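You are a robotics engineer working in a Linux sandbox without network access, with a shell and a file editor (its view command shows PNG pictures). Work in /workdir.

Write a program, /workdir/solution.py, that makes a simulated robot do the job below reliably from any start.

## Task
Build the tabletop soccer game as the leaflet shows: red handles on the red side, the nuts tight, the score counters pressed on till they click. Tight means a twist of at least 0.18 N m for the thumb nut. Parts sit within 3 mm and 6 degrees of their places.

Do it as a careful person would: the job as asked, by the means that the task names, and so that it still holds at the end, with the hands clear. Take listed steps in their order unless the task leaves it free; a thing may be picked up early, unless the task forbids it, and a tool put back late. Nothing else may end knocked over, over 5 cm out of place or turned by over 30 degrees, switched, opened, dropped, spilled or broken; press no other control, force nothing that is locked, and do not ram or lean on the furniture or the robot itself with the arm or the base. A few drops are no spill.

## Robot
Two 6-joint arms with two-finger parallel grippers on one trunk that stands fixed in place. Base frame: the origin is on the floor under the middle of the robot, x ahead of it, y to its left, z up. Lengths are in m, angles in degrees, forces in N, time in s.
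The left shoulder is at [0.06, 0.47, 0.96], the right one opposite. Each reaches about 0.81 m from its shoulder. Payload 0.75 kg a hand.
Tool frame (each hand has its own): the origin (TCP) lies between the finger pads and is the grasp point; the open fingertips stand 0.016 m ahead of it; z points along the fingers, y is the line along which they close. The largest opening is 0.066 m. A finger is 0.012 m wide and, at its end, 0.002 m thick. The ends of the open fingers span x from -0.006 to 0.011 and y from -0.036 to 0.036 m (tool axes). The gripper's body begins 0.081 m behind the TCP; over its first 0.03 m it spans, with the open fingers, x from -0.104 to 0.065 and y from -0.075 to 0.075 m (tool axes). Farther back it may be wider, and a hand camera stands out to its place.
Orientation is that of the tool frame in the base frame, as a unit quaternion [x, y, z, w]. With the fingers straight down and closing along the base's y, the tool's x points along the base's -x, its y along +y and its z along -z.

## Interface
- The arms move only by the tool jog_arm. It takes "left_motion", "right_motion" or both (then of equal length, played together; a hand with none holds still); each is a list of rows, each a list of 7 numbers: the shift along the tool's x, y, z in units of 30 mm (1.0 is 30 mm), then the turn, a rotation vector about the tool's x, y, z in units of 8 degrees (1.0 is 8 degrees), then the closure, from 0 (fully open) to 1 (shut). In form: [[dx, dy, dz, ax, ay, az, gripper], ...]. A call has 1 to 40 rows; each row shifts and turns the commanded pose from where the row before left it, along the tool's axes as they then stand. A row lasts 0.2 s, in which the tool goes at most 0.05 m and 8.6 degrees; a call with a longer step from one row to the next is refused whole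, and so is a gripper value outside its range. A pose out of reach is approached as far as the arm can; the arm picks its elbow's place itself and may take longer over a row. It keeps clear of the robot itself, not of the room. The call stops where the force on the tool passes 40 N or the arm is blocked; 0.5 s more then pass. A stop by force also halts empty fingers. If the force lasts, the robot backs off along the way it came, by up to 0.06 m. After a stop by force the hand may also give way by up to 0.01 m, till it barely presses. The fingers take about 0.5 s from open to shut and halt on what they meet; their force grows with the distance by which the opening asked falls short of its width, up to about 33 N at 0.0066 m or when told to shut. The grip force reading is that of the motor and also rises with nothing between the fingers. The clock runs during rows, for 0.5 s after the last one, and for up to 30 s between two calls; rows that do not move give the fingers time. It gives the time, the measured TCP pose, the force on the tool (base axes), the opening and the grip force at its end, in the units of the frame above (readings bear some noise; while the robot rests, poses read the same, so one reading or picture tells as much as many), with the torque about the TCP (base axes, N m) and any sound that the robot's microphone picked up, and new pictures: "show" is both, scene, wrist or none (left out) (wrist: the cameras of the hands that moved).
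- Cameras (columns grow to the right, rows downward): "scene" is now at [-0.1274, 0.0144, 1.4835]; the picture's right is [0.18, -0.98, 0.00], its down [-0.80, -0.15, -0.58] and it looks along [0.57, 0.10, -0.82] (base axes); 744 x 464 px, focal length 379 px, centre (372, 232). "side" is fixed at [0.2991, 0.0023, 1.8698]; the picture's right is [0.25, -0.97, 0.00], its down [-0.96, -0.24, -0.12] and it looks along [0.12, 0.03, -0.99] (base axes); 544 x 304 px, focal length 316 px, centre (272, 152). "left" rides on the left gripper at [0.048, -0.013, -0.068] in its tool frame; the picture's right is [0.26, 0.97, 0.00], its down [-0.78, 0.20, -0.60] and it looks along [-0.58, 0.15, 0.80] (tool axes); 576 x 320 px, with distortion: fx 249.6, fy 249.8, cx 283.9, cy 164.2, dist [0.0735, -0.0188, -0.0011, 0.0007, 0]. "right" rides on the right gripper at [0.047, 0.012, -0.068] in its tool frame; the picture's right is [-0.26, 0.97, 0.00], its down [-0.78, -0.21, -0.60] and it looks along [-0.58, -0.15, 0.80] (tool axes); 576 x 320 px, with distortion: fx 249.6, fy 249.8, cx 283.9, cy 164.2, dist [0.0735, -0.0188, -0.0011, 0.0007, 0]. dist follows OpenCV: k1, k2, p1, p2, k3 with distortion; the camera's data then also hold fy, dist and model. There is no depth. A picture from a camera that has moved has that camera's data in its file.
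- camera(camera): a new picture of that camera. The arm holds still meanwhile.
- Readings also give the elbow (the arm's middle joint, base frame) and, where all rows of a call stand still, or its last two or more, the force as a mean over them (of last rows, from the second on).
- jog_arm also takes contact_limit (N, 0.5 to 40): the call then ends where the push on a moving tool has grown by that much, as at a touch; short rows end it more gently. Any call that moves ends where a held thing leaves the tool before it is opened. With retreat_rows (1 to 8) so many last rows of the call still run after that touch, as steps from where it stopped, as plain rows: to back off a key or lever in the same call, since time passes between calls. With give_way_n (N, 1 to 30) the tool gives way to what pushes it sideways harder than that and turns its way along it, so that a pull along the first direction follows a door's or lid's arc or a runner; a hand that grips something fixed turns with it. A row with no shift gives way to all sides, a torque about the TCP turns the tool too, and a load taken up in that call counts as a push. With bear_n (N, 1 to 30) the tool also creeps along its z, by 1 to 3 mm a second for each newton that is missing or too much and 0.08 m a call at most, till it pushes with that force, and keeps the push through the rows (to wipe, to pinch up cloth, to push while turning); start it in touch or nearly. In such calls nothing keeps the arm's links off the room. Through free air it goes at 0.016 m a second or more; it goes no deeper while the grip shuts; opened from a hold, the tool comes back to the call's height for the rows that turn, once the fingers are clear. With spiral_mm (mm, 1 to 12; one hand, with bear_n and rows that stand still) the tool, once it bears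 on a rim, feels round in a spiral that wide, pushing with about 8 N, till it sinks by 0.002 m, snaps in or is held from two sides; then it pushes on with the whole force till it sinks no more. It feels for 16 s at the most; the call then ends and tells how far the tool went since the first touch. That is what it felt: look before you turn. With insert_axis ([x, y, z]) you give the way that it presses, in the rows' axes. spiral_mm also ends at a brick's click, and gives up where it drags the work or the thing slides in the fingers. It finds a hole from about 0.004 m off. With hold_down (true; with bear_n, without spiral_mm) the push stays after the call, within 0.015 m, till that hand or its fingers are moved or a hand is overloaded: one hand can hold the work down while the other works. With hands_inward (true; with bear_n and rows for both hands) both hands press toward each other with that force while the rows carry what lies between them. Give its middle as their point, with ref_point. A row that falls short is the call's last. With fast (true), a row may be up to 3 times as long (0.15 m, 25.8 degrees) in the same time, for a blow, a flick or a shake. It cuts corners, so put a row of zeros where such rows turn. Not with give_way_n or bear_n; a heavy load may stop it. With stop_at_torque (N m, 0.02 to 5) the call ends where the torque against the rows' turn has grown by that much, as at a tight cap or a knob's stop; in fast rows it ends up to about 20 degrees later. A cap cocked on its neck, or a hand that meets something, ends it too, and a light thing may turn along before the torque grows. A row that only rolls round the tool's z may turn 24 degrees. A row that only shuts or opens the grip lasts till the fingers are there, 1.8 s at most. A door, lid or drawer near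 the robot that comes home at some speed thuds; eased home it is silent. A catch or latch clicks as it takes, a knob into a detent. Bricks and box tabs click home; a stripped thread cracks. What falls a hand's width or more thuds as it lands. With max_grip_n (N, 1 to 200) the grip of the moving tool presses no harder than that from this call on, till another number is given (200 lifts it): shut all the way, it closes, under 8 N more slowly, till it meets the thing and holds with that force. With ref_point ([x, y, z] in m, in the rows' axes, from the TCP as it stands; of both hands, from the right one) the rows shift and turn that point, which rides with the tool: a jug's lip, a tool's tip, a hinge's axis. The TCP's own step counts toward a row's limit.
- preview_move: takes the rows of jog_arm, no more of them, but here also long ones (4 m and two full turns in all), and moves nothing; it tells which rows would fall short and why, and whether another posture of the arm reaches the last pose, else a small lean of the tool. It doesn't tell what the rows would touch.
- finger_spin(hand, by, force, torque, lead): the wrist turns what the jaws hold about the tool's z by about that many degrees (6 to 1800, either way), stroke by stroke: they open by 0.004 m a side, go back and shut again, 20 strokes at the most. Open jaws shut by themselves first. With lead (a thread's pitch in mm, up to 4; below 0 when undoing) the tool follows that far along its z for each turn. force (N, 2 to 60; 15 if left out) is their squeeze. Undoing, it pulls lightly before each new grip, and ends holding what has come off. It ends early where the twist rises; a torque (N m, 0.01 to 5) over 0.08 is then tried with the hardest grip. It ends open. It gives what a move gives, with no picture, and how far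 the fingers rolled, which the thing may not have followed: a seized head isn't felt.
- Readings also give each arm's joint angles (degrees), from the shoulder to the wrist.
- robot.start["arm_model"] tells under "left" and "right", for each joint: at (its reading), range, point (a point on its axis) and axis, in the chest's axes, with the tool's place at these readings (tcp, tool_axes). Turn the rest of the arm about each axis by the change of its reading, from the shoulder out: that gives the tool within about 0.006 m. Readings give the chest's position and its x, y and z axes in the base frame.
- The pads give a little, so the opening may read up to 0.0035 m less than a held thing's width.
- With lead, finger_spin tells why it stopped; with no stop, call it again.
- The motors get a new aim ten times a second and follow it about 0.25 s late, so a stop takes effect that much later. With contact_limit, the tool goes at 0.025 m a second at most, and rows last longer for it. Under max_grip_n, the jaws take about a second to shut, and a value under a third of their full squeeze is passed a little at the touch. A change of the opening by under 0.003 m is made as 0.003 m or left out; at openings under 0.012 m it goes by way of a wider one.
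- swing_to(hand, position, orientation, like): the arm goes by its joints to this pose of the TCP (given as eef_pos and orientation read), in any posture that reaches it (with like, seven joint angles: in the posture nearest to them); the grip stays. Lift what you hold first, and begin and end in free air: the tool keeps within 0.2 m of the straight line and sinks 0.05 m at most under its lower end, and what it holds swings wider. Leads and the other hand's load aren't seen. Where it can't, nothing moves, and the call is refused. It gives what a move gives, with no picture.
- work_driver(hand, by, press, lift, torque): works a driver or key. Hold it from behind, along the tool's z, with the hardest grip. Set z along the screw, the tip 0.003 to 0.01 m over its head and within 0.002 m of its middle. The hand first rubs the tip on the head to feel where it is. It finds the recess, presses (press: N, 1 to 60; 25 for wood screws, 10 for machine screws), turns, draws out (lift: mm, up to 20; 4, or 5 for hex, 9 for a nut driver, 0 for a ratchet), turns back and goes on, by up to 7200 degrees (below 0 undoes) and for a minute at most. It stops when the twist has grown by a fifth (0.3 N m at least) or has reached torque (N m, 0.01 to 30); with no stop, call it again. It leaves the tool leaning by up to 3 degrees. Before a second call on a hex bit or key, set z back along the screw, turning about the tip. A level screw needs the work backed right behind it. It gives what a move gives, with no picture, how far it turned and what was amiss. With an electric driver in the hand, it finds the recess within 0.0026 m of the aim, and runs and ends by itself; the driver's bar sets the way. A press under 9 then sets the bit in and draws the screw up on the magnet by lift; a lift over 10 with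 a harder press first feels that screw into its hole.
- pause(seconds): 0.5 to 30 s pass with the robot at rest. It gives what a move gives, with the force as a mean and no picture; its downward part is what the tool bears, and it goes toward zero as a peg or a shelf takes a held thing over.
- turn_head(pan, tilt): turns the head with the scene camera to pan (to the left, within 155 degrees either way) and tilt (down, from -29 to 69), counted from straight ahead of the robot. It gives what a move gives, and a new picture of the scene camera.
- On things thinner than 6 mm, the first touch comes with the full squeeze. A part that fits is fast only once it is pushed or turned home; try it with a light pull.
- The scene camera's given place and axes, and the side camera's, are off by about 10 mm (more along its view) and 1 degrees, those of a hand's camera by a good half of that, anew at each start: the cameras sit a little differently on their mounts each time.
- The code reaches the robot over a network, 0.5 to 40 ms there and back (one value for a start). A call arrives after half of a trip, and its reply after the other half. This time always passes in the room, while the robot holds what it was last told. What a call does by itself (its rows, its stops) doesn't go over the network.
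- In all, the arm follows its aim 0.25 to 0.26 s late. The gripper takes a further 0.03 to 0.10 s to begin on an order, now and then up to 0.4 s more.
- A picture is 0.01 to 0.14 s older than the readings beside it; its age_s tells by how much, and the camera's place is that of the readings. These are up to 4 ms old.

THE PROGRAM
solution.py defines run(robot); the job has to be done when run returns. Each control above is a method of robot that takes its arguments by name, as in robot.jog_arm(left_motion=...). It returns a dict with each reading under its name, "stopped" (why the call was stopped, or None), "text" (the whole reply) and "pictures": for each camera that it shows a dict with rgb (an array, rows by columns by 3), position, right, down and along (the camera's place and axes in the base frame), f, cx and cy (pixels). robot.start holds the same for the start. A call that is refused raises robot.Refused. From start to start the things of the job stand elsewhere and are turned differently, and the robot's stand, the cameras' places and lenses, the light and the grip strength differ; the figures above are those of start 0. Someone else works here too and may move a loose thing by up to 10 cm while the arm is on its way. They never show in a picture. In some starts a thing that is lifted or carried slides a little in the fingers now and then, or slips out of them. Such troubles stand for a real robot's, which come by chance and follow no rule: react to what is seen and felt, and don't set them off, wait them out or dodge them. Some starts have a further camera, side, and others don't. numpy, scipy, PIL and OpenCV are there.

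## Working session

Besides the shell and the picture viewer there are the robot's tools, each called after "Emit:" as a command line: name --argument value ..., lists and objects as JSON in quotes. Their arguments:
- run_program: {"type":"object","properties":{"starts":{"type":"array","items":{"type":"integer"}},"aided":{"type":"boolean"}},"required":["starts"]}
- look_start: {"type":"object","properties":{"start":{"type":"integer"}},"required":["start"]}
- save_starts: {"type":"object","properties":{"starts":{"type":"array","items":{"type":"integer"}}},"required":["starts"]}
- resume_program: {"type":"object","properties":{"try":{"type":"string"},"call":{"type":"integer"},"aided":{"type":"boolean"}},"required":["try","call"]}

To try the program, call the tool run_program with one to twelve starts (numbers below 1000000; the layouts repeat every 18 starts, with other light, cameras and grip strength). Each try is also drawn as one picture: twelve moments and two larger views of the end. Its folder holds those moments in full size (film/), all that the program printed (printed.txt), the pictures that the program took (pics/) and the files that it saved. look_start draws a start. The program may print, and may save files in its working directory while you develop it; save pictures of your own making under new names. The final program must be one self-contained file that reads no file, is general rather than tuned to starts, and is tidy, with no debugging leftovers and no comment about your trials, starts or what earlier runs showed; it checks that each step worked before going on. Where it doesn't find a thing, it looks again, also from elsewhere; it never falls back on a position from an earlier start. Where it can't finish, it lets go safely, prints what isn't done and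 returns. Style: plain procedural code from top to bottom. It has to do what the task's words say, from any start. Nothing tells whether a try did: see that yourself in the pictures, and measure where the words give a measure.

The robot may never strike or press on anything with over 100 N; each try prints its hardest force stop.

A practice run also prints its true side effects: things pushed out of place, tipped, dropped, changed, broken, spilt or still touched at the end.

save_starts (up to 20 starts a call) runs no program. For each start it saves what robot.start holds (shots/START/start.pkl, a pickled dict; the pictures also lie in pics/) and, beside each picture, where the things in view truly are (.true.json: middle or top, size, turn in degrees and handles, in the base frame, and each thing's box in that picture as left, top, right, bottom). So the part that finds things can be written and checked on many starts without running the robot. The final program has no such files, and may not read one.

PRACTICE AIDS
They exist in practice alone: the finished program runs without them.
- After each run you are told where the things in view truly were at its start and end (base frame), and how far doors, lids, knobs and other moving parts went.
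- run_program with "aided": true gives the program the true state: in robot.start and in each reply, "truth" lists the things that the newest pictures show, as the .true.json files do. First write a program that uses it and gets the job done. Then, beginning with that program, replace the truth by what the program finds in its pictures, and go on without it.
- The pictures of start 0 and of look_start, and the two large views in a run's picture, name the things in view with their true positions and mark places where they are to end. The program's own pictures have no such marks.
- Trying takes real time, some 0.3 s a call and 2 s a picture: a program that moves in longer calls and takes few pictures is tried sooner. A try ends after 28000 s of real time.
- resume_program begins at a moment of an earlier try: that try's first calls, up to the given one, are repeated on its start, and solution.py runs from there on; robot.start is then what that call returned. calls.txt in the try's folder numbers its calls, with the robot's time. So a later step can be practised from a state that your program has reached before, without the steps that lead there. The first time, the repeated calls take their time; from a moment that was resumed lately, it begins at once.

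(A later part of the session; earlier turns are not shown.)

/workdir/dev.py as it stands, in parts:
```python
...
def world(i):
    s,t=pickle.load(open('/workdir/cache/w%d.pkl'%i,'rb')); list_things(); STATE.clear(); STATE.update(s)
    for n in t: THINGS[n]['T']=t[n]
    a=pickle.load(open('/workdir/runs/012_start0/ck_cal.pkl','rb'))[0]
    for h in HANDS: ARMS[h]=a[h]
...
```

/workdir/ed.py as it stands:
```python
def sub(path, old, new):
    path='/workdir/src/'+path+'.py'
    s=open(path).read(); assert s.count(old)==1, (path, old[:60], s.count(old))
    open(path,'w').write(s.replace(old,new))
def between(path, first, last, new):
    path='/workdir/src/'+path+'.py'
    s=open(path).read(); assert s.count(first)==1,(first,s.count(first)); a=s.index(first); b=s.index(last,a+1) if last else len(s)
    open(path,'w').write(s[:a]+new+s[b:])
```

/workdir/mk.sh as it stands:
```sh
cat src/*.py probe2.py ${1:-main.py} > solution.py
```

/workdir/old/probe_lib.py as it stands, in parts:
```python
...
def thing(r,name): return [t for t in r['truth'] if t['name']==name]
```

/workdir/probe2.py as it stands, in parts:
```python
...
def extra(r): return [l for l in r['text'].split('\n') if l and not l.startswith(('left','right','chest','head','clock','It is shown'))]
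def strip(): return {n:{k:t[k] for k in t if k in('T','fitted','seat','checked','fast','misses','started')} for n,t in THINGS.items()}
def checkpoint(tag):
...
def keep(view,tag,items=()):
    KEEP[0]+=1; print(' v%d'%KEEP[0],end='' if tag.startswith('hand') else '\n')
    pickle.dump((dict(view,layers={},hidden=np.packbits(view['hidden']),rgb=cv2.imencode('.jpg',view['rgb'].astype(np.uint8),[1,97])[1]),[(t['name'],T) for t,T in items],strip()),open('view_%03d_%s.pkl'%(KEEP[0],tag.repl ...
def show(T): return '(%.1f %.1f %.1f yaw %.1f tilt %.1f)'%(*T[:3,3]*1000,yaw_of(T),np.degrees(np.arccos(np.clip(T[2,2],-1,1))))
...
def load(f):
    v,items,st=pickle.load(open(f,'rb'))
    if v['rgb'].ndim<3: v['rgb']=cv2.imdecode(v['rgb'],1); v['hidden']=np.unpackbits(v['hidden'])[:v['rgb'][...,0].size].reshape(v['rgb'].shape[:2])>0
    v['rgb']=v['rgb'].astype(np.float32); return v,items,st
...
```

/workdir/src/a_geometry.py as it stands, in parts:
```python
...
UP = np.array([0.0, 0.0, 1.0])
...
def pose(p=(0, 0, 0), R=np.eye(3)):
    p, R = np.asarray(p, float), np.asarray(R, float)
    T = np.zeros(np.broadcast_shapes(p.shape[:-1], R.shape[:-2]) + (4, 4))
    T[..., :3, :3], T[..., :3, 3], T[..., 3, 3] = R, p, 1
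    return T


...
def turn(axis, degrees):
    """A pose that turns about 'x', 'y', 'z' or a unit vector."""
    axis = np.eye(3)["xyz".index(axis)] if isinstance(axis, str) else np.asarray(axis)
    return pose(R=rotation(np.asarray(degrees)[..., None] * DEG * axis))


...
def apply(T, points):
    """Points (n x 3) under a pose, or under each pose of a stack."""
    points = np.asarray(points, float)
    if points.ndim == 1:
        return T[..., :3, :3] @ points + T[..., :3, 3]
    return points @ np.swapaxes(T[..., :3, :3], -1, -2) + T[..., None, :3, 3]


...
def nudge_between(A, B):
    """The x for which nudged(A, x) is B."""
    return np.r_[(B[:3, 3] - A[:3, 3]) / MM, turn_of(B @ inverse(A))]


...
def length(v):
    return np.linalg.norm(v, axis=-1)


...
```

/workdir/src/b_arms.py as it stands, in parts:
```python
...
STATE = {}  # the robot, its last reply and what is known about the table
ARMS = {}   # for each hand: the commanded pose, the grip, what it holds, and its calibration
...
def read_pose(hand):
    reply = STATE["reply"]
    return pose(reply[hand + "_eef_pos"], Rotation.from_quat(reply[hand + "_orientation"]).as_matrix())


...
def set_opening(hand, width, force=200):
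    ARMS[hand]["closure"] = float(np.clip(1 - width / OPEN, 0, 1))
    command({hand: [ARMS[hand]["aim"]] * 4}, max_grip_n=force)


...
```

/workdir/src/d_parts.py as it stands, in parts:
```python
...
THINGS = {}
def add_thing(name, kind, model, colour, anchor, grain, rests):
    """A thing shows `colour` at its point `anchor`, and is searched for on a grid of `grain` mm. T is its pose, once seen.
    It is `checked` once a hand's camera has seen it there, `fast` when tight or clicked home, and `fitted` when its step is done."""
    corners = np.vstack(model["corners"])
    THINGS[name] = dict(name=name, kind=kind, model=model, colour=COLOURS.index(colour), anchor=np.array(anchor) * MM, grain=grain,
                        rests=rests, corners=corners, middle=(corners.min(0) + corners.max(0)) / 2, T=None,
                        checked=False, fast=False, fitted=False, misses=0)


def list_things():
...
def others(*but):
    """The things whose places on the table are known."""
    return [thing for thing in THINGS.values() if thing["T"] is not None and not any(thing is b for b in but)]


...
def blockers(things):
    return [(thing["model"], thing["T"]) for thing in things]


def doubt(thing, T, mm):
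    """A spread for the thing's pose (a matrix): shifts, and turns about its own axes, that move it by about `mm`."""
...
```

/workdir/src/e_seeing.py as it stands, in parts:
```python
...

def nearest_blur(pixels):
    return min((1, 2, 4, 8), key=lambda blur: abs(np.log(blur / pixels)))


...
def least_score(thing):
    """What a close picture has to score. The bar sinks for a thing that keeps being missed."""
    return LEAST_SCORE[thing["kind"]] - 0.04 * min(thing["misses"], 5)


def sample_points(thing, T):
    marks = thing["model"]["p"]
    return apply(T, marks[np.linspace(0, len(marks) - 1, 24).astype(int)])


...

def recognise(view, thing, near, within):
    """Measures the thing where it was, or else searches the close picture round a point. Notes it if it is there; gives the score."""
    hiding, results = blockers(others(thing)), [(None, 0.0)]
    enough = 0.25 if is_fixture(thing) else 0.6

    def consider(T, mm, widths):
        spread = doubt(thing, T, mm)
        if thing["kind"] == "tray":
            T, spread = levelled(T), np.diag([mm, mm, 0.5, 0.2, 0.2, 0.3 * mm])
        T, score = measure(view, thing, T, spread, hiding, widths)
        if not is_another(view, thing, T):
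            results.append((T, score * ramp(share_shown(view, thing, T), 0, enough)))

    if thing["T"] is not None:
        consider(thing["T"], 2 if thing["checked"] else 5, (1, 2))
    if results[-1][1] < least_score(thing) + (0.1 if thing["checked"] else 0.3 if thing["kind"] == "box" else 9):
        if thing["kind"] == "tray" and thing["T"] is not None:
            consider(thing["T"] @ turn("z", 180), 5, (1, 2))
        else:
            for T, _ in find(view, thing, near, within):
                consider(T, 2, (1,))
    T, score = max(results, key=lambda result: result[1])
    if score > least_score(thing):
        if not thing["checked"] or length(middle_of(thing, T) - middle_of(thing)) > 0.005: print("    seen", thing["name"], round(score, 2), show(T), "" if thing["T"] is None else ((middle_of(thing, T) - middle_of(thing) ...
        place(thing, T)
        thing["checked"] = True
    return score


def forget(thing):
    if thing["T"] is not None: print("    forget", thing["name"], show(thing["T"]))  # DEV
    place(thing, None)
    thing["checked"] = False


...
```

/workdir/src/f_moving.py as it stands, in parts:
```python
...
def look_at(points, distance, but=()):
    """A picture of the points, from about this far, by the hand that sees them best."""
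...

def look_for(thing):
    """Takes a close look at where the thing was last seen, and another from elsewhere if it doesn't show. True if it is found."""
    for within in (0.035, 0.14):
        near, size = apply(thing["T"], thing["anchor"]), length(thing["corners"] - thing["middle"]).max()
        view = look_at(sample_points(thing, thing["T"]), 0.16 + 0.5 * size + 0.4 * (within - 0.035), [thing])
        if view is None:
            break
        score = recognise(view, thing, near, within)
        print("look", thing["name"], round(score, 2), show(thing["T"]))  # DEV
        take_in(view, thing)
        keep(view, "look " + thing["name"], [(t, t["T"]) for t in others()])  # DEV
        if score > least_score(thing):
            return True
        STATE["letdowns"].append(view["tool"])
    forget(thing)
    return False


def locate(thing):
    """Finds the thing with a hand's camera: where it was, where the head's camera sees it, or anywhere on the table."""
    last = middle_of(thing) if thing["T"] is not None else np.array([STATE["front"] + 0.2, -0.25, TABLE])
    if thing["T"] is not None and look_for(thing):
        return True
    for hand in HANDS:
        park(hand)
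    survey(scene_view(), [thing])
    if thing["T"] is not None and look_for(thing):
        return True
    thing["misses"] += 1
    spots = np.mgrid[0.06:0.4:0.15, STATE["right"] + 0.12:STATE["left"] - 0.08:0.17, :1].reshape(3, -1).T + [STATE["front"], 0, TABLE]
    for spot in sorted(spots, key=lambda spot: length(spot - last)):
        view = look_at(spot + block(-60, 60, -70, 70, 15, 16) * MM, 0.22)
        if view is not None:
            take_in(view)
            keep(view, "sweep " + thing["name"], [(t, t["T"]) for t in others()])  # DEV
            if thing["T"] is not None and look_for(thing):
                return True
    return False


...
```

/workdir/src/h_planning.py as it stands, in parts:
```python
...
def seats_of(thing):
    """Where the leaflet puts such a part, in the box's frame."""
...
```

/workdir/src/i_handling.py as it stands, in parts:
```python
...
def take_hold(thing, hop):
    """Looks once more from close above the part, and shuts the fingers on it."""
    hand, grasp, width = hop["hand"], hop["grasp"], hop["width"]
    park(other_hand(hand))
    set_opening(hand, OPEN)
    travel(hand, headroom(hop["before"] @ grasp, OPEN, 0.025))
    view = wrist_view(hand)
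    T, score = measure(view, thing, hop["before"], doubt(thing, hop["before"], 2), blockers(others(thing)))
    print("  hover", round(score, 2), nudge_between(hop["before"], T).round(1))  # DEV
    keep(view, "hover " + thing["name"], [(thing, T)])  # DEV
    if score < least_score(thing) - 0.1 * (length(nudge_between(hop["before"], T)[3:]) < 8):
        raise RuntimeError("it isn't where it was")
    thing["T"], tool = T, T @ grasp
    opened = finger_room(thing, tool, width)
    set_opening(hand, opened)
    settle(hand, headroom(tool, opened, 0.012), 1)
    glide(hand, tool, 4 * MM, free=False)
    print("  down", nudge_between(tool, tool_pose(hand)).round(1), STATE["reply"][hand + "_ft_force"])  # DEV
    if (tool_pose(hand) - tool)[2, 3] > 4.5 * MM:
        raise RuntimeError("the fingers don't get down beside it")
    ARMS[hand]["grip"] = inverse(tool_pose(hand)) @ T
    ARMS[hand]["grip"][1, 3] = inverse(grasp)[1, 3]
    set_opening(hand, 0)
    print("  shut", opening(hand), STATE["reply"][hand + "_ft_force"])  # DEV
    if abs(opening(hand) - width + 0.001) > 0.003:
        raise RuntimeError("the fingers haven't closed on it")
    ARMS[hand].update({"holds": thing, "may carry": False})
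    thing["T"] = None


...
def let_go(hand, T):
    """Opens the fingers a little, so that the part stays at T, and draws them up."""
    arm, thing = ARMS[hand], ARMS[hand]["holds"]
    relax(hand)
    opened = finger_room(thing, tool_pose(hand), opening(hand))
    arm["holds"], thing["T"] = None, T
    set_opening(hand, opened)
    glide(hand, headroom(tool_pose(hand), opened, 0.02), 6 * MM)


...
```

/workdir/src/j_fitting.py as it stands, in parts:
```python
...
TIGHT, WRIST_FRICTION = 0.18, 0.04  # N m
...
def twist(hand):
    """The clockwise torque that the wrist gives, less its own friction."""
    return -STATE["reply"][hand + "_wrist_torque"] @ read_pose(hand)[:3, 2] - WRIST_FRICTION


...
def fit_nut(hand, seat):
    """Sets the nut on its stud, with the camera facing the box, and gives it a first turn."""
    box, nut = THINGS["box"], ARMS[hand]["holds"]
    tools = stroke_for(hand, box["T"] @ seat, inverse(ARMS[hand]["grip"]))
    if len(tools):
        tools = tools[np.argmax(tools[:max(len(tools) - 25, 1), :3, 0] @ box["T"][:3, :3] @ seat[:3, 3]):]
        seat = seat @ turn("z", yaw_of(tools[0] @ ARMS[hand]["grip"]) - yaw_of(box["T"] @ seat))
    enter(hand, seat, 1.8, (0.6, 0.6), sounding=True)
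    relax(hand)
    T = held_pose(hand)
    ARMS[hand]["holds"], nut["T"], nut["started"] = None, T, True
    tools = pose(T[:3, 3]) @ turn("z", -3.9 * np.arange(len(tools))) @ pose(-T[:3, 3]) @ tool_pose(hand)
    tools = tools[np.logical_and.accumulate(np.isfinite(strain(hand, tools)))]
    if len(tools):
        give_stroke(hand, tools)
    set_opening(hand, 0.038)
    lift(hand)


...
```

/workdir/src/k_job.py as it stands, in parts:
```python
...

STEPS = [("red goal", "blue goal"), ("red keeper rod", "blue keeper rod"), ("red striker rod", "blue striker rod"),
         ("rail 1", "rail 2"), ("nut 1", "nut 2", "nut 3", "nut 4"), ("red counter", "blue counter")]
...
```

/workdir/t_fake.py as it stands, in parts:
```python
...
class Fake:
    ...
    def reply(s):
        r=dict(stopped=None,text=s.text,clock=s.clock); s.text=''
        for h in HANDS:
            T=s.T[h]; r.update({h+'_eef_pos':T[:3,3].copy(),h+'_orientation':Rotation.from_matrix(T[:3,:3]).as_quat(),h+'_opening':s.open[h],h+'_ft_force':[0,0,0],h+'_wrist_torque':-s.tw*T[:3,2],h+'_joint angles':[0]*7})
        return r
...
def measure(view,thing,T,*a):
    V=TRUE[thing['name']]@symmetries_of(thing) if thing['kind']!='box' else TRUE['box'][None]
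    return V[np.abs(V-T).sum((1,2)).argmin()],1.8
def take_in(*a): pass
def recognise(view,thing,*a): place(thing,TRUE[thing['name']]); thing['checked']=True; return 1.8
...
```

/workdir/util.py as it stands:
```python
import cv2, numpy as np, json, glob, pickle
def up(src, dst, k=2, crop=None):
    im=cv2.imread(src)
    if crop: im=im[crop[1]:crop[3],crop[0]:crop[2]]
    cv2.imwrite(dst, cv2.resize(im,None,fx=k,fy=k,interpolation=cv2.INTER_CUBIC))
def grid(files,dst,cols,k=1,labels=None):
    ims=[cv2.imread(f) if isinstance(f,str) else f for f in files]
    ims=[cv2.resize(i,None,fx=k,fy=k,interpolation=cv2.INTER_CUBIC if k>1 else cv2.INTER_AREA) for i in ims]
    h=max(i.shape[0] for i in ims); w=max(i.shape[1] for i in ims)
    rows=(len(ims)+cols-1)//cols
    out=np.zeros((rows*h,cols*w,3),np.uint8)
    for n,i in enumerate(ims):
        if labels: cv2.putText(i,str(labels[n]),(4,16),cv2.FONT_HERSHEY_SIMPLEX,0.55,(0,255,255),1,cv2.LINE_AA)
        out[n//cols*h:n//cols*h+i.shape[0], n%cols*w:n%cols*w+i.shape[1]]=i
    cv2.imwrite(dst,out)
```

```bash
cd /workdir && cat > e1.py <<'E'
from ed import *
sub('j_fitting','''    return -STATE["reply"][hand + "_wrist_torque"] @ read_pose(hand)[:3, 2] - WRIST_FRICTION''','''    return -np.dot(STATE["reply"][hand + "_wrist_torque"], read_pose(hand)[:3, 2]) - WRIST_FRICTION''')
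sub('d_parts','''checked=False, fast=False, fitted=False, misses=0)''','''checked=False, fast=False, fitted=False, misses=0, facing=0.15 * UP * (kind == "nut"))''')
sub('e_seeing','''def recognise(view, thing, near, within):''','''def way_round(view, thing, T, score):
    """A goal that is turned round, or a nut upside down, looks much the same, so the pictures' votes on that are added up.
    Gives the likelier of the two poses and its score."""
    if thing["kind"] not in FACES or score < least_score(thing) - 0.25:
        return T, score
    face, axis = FACES[thing["kind"]]
    twin = T @ pose(thing["anchor"]) @ turn(axis, 180) @ pose(-thing["anchor"])
    twin, twin_score = measure(view, thing, twin, doubt(thing, twin, 2), blockers(others(thing)), (1,))
    facing = thing["facing"] + (score - twin_score) * T[:3, face]
    thing["facing"] = facing * min(1, 0.2 / (length(facing) + 1e-9))
    if abs(score - twin_score) < 0.1 or facing @ T[:3, face] < 0: print("    way round", thing["name"], round(score, 2), round(twin_score, 2), facing @ T[:3, face] >= 0)  # DEV
    return (T, score) if facing @ T[:3, face] >= 0 else (twin, twin_score)


def recognise(view, thing, near, within):''')
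sub('e_seeing','''

def nearest_blur''','''FACES = dict(goal=(0, "z"), nut=(2, "x"))  # the axis that tells the part's front, and that of the half turn which reverses it


def nearest_blur''')
sub('e_seeing','''                consider(T, 2, (1,))
    T, score = max(results, key=lambda result: result[1])
''','''                consider(T, 2, (1,))
        if thing["kind"] == "rod" and THINGS["box"]["T"] is not None:
            T = THINGS["box"]["T"] @ seats_of(thing)[0]
            if length((apply(T, thing["anchor"]) - near)[:2]) < within:
                consider(T, 5, (1, 2))
    T, score = way_round(view, thing, *max(results, key=lambda result: result[1]))
''')
sub('i_handling','''    T, score = measure(view, thing, hop["before"], doubt(thing, hop["before"], 2), blockers(others(thing)))
''','''    T, score = way_round(view, thing, *measure(view, thing, hop["before"], doubt(thing, hop["before"], 2), blockers(others(thing))))
    turned = length(nudge_between(hop["before"], T)[3:])
''')
sub('i_handling','''    if score < least_score(thing) - 0.1 * (length(nudge_between(hop["before"], T)[3:]) < 8):
''','''    if score < least_score(thing) - 0.1 * (turned < 8) or turned > 60:
        thing["checked"] = False
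''')
sub('i_handling','''    arm["holds"], thing["T"] = None, T
    set_opening(hand, opened)''','''    arm["holds"], thing["T"] = None, T
    if thing["kind"] in FACES:
        thing["facing"] = 0.15 * T[:3, FACES[thing["kind"]][0]]
    set_opening(hand, opened)''')
sub('j_fitting','''    ARMS[hand]["holds"], nut["T"], nut["started"] = None, T, True
''','''    ARMS[hand]["holds"] = None
    nut.update(T=T, started=True, facing=0.2 * UP)
''')
between('f_moving','def look_for(thing):','def locate(thing):','''def look_for(thing):
    """Takes a close look at where the thing was last seen, and more from elsewhere if it doesn't show or has moved. True if it is found."""
    for attempt, within in enumerate((0.035, 0.14, 0.035)):
        near, size = apply(thing["T"], thing["anchor"]), length(thing["corners"] - thing["middle"]).max()
        view = look_at(sample_points(thing, thing["T"]), 0.16 + 0.5 * size + 0.4 * (within - 0.035), [thing])
        if view is None:
            break
        score = recognise(view, thing, near, within)
        print("look", thing["name"], round(score, 2), show(thing["T"]))  # DEV
        take_in(view, thing)
        keep(view, "look " + thing["name"], [(t, t["T"]) for t in others()])  # DEV
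        if score <= least_score(thing):
            STATE["letdowns"].append(view["tool"])
            if attempt == 1:
                break
        elif attempt == 2 or length(apply(thing["T"], thing["anchor"]) - near) < 0.025:
            return True
        else:
            thing["checked"] = False
    forget(thing)
    return False


''')
E
python e1.py && sed -i "s/('T','fitted','seat','checked','fast','misses','started')/('T','fitted','seat','checked','fast','misses','started','facing')/" probe2.py && sed -i "s/h+'_eef_pos':T\[:3,3\].copy(),h+'_orientation':Rotation.from_matrix(T\[:3,:3\]).as_quat()/h+'_eef_pos':T[:3,3].tolist(),h+'_orientation':Rotation.from_matrix(T[:3,:3]).as_quat().tolist()/; s/h+'_wrist_torque':-s.tw\*T\[:3,2\]/h+'_wrist_torque':(-s.tw*T[:3,2]).tolist()/; s/^def take_in/def way_round(v,t,T,s): return T,s\ndef take_in/" t_fake.py && cat > t_r15.py <<'E'
from dev import *
list_things(); world(15)
for f in sorted(glob.glob('runs/038_start15/view_*look_red_striker*.pkl'))[1:4]:
    v,items,st=load(f)
    for n,t in st.items(): THINGS[n].update(t)
    th=THINGS['red striker rod']; t0=time.time()
    print(f,recognise(v,th,apply(th['T'],th['anchor']),.035),show(th['T']),time.time()-t0)
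for f in sorted(glob.glob('runs/038_start3/view_00[12]*.pkl'))+sorted(glob.glob('runs/038_start*/view*hover*goal*.pkl')):
    v,items,st=load(f); list_things()
    for n,t in st.items(): THINGS[n].update(t)
    n=f.split('_',4)[-1][:-4].replace('_',' '); th=THINGS[n]; T=dict(items)[n]
    s=measure(v,th,T,doubt(th,T,2),blockers(others(th)),(1,)); r=way_round(v,th,*s); print(f,round(s[1],2),round(r[1],2),th['facing']@T[:3,0])
E
python t_r15.py; python t_fake.py 7 2>&1 | tail -5
```

```text
runs/038_start15/view_071_look_red_striker_rod.pkl 1.2133095241942495 (435.1 235.7 751.1 yaw 82.6 tilt 102.4) 0.46285533905029297
    seen red striker rod 1.15 (368.4 -13.9 795.3 yaw -90.5 tilt 8.7) [  1.  -9. -12.]
runs/038_start15/view_085_look_red_striker_rod.pkl 1.1548870859080798 (368.4 -13.9 795.3 yaw -90.5 tilt 8.7) 0.9090650081634521
    seen red striker rod 1.18 (368.2 -13.5 794.9 yaw -90.4 tilt 8.7) [  1.  -8. -12.]
runs/038_start15/view_086_look_red_striker_rod.pkl 1.1824267019910262 (368.2 -13.5 794.9 yaw -90.4 tilt 8.7) 0.8961000442504883
    way round red goal 1.52 1.53 False
runs/038_start3/view_001_look_red_goal.pkl 1.52 1.53 -0.002778441097196342
    way round blue goal 1.55 1.51 True
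runs/038_start3/view_002_look_blue_goal.pkl 1.55 1.55 0.036110889465805436
runs/038_start10/view_013_hover_blue_goal.pkl 0.44 0.44 0.0
    way round blue goal 1.29 1.22 True
runs/038_start10/view_016_hover_blue_goal.pkl 1.29 1.29 0.07207642534978044
runs/038_start10/view_020_hover_blue_goal.pkl 1.44 1.44 0.19999987054683654
runs/038_start10/view_029_hover_red_goal.pkl 1.7 1.7 0.19999992516068144
runs/038_start10/view_032_hover_red_goal.pkl 1.49 1.49 0.1999967884106649
runs/038_start13/view_013_hover_blue_goal.pkl 1.64 1.64 0.1999970486697403
runs/038_start13/view_022_hover_red_goal.pkl 1.71 1.71 0.19999985873818765
    way round red goal 1.56 1.54 True
runs/038_start13/view_025_hover_red_goal.pkl 1.56 1.56 0.016605602049393507
    way round red goal 1.58 1.6 False
runs/038_start13/view_028_hover_red_goal.pkl 1.58 1.6 -0.018505120698044115
    way round red goal 1.62 1.63 False
runs/038_start13/view_030_hover_red_goal.pkl 1.62 1.63 -0.009877114826440147
    way round blue goal 1.66 1.69 False
runs/038_start15/view_014_hover_blue_goal.pkl 1.66 1.69 -0.03488770018030128
runs/038_start15/view_023_hover_red_goal.pkl 1.63 1.63 0.18868063547851674
    way round red goal 1.66 1.64 True
runs/038_start15/view_026_hover_red_goal.pkl 1.66 1.66 0.014708146294164927
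    way round blue goal 1.61 1.56 True
runs/038_start17/view_020_hover_blue_goal.pkl 1.61 1.61 0.05665925014411064
    way round red goal 1.54 1.5 True
runs/038_start17/view_029_hover_red_goal.pkl 1.54 1.54 0.03756647917421005
    way round red goal 1.55 1.46 True
runs/038_start17/view_032_hover_red_goal.pkl 1.55 1.55 0.08642631328052353
    way round red goal 1.65 1.6 True
runs/038_start3/view_025_hover_red_goal.pkl 1.65 1.65 0.057632974828293874
    way round blue goal 1.64 1.61 True
runs/038_start3/view_040_hover_blue_goal.pkl 1.64 1.64 0.024893973676751904
runs/038_start3/view_043_hover_blue_goal.pkl 1.74 1.74 0.10794024190764882
    way round blue goal 1.61 1.61 False
runs/038_start4/view_014_hover_blue_goal.pkl 1.61 1.61 -0.007013950702559988
    way round red goal 1.68 1.63 True
runs/038_start4/view_027_hover_red_goal.pkl 1.68 1.68 0.04868411799610289
runs/038_start4/view_030_hover_red_goal.pkl 1.68 1.68 0.19999975069262552
runs/038_start6/view_013_hover_blue_goal.pkl 1.61 1.61 0.11205900744175062
    way round red goal 1.69 1.65 True
runs/038_start6/view_024_hover_red_goal.pkl 1.69 1.69 0.039053321030268116
    way round red goal 1.48 1.47 True
runs/038_start6/view_027_hover_red_goal.pkl 1.48 1.48 0.017919287160044945
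runs/038_start7/view_013_hover_blue_goal.pkl 1.52 1.52 0.1999964617020654
runs/038_start7/view_022_hover_red_goal.pkl 1.67 1.67 0.14900829511365268
runs/038_start7/view_025_hover_red_goal.pkl 1.61 1.61 0.19999928098786146
==  red_striker_rod 1757 2382 cpu 39
look blue striker rod 1.8 (331.0 202.0 796.0 yaw 90.0 tilt 0.0)
seating blue striker rod: across 0.0 above 0.0
==  blue_striker_rod 1760 2387 cpu 39
['box', 'board', 'rack'] 204
```

```bash
cd /workdir && cat > e2.py <<'E'
from ed import *
between('f_moving','''        if score <= least_score(thing):
            STATE["letdowns"].append(view["tool"])''','''    forget(thing)
    return False


def locate''','''        found = score > least_score(thing)
        sure = length(apply(thing["T"], thing["anchor"]) - near) < 0.025 and (thing["kind"] != "goal" or length(thing["facing"]) > 0.1)
        if found and (sure or attempt == 2):
            return True
        if not found and attempt:
            break
        thing["checked"] = False
        STATE["letdowns"].append(view["tool"])
''')
sub('f_moving','''and more from elsewhere if it doesn't show or has moved. True if it is found."""''','''and more from elsewhere until it is sure. True if it is found."""''')
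E
python e2.py && sed -n '/^def look_for/,/^def locate/p' src/f_moving.py && python t_fake.py 4 2>&1 | tail -3 && sh mk.sh m_0.py && cp -r src old/src_039
```

```text
def look_for(thing):
    """Takes a close look at where the thing was last seen, and more from elsewhere until it is sure. True if it is found."""
    for attempt, within in enumerate((0.035, 0.14, 0.035)):
        near, size = apply(thing["T"], thing["anchor"]), length(thing["corners"] - thing["middle"]).max()
        view = look_at(sample_points(thing, thing["T"]), 0.16 + 0.5 * size + 0.4 * (within - 0.035), [thing])
        if view is None:
            break
        score = recognise(view, thing, near, within)
        print("look", thing["name"], round(score, 2), show(thing["T"]))  # DEV
        take_in(view, thing)
        keep(view, "look " + thing["name"], [(t, t["T"]) for t in others()])  # DEV
        found = score > least_score(thing)
        sure = length(apply(thing["T"], thing["anchor"]) - near) < 0.025 and (thing["kind"] != "goal" or length(thing["facing"]) > 0.1)
        if found and (sure or attempt == 2):
            return True
        if not found and attempt:
            break
        thing["checked"] = False
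        STATE["letdowns"].append(view["tool"])
    forget(thing)
    return False


def locate(thing):
seating blue striker rod: across 0.0 above 0.0
==  blue_striker_rod 1733 2375 cpu 37
['box', 'board', 'rack'] 204
```

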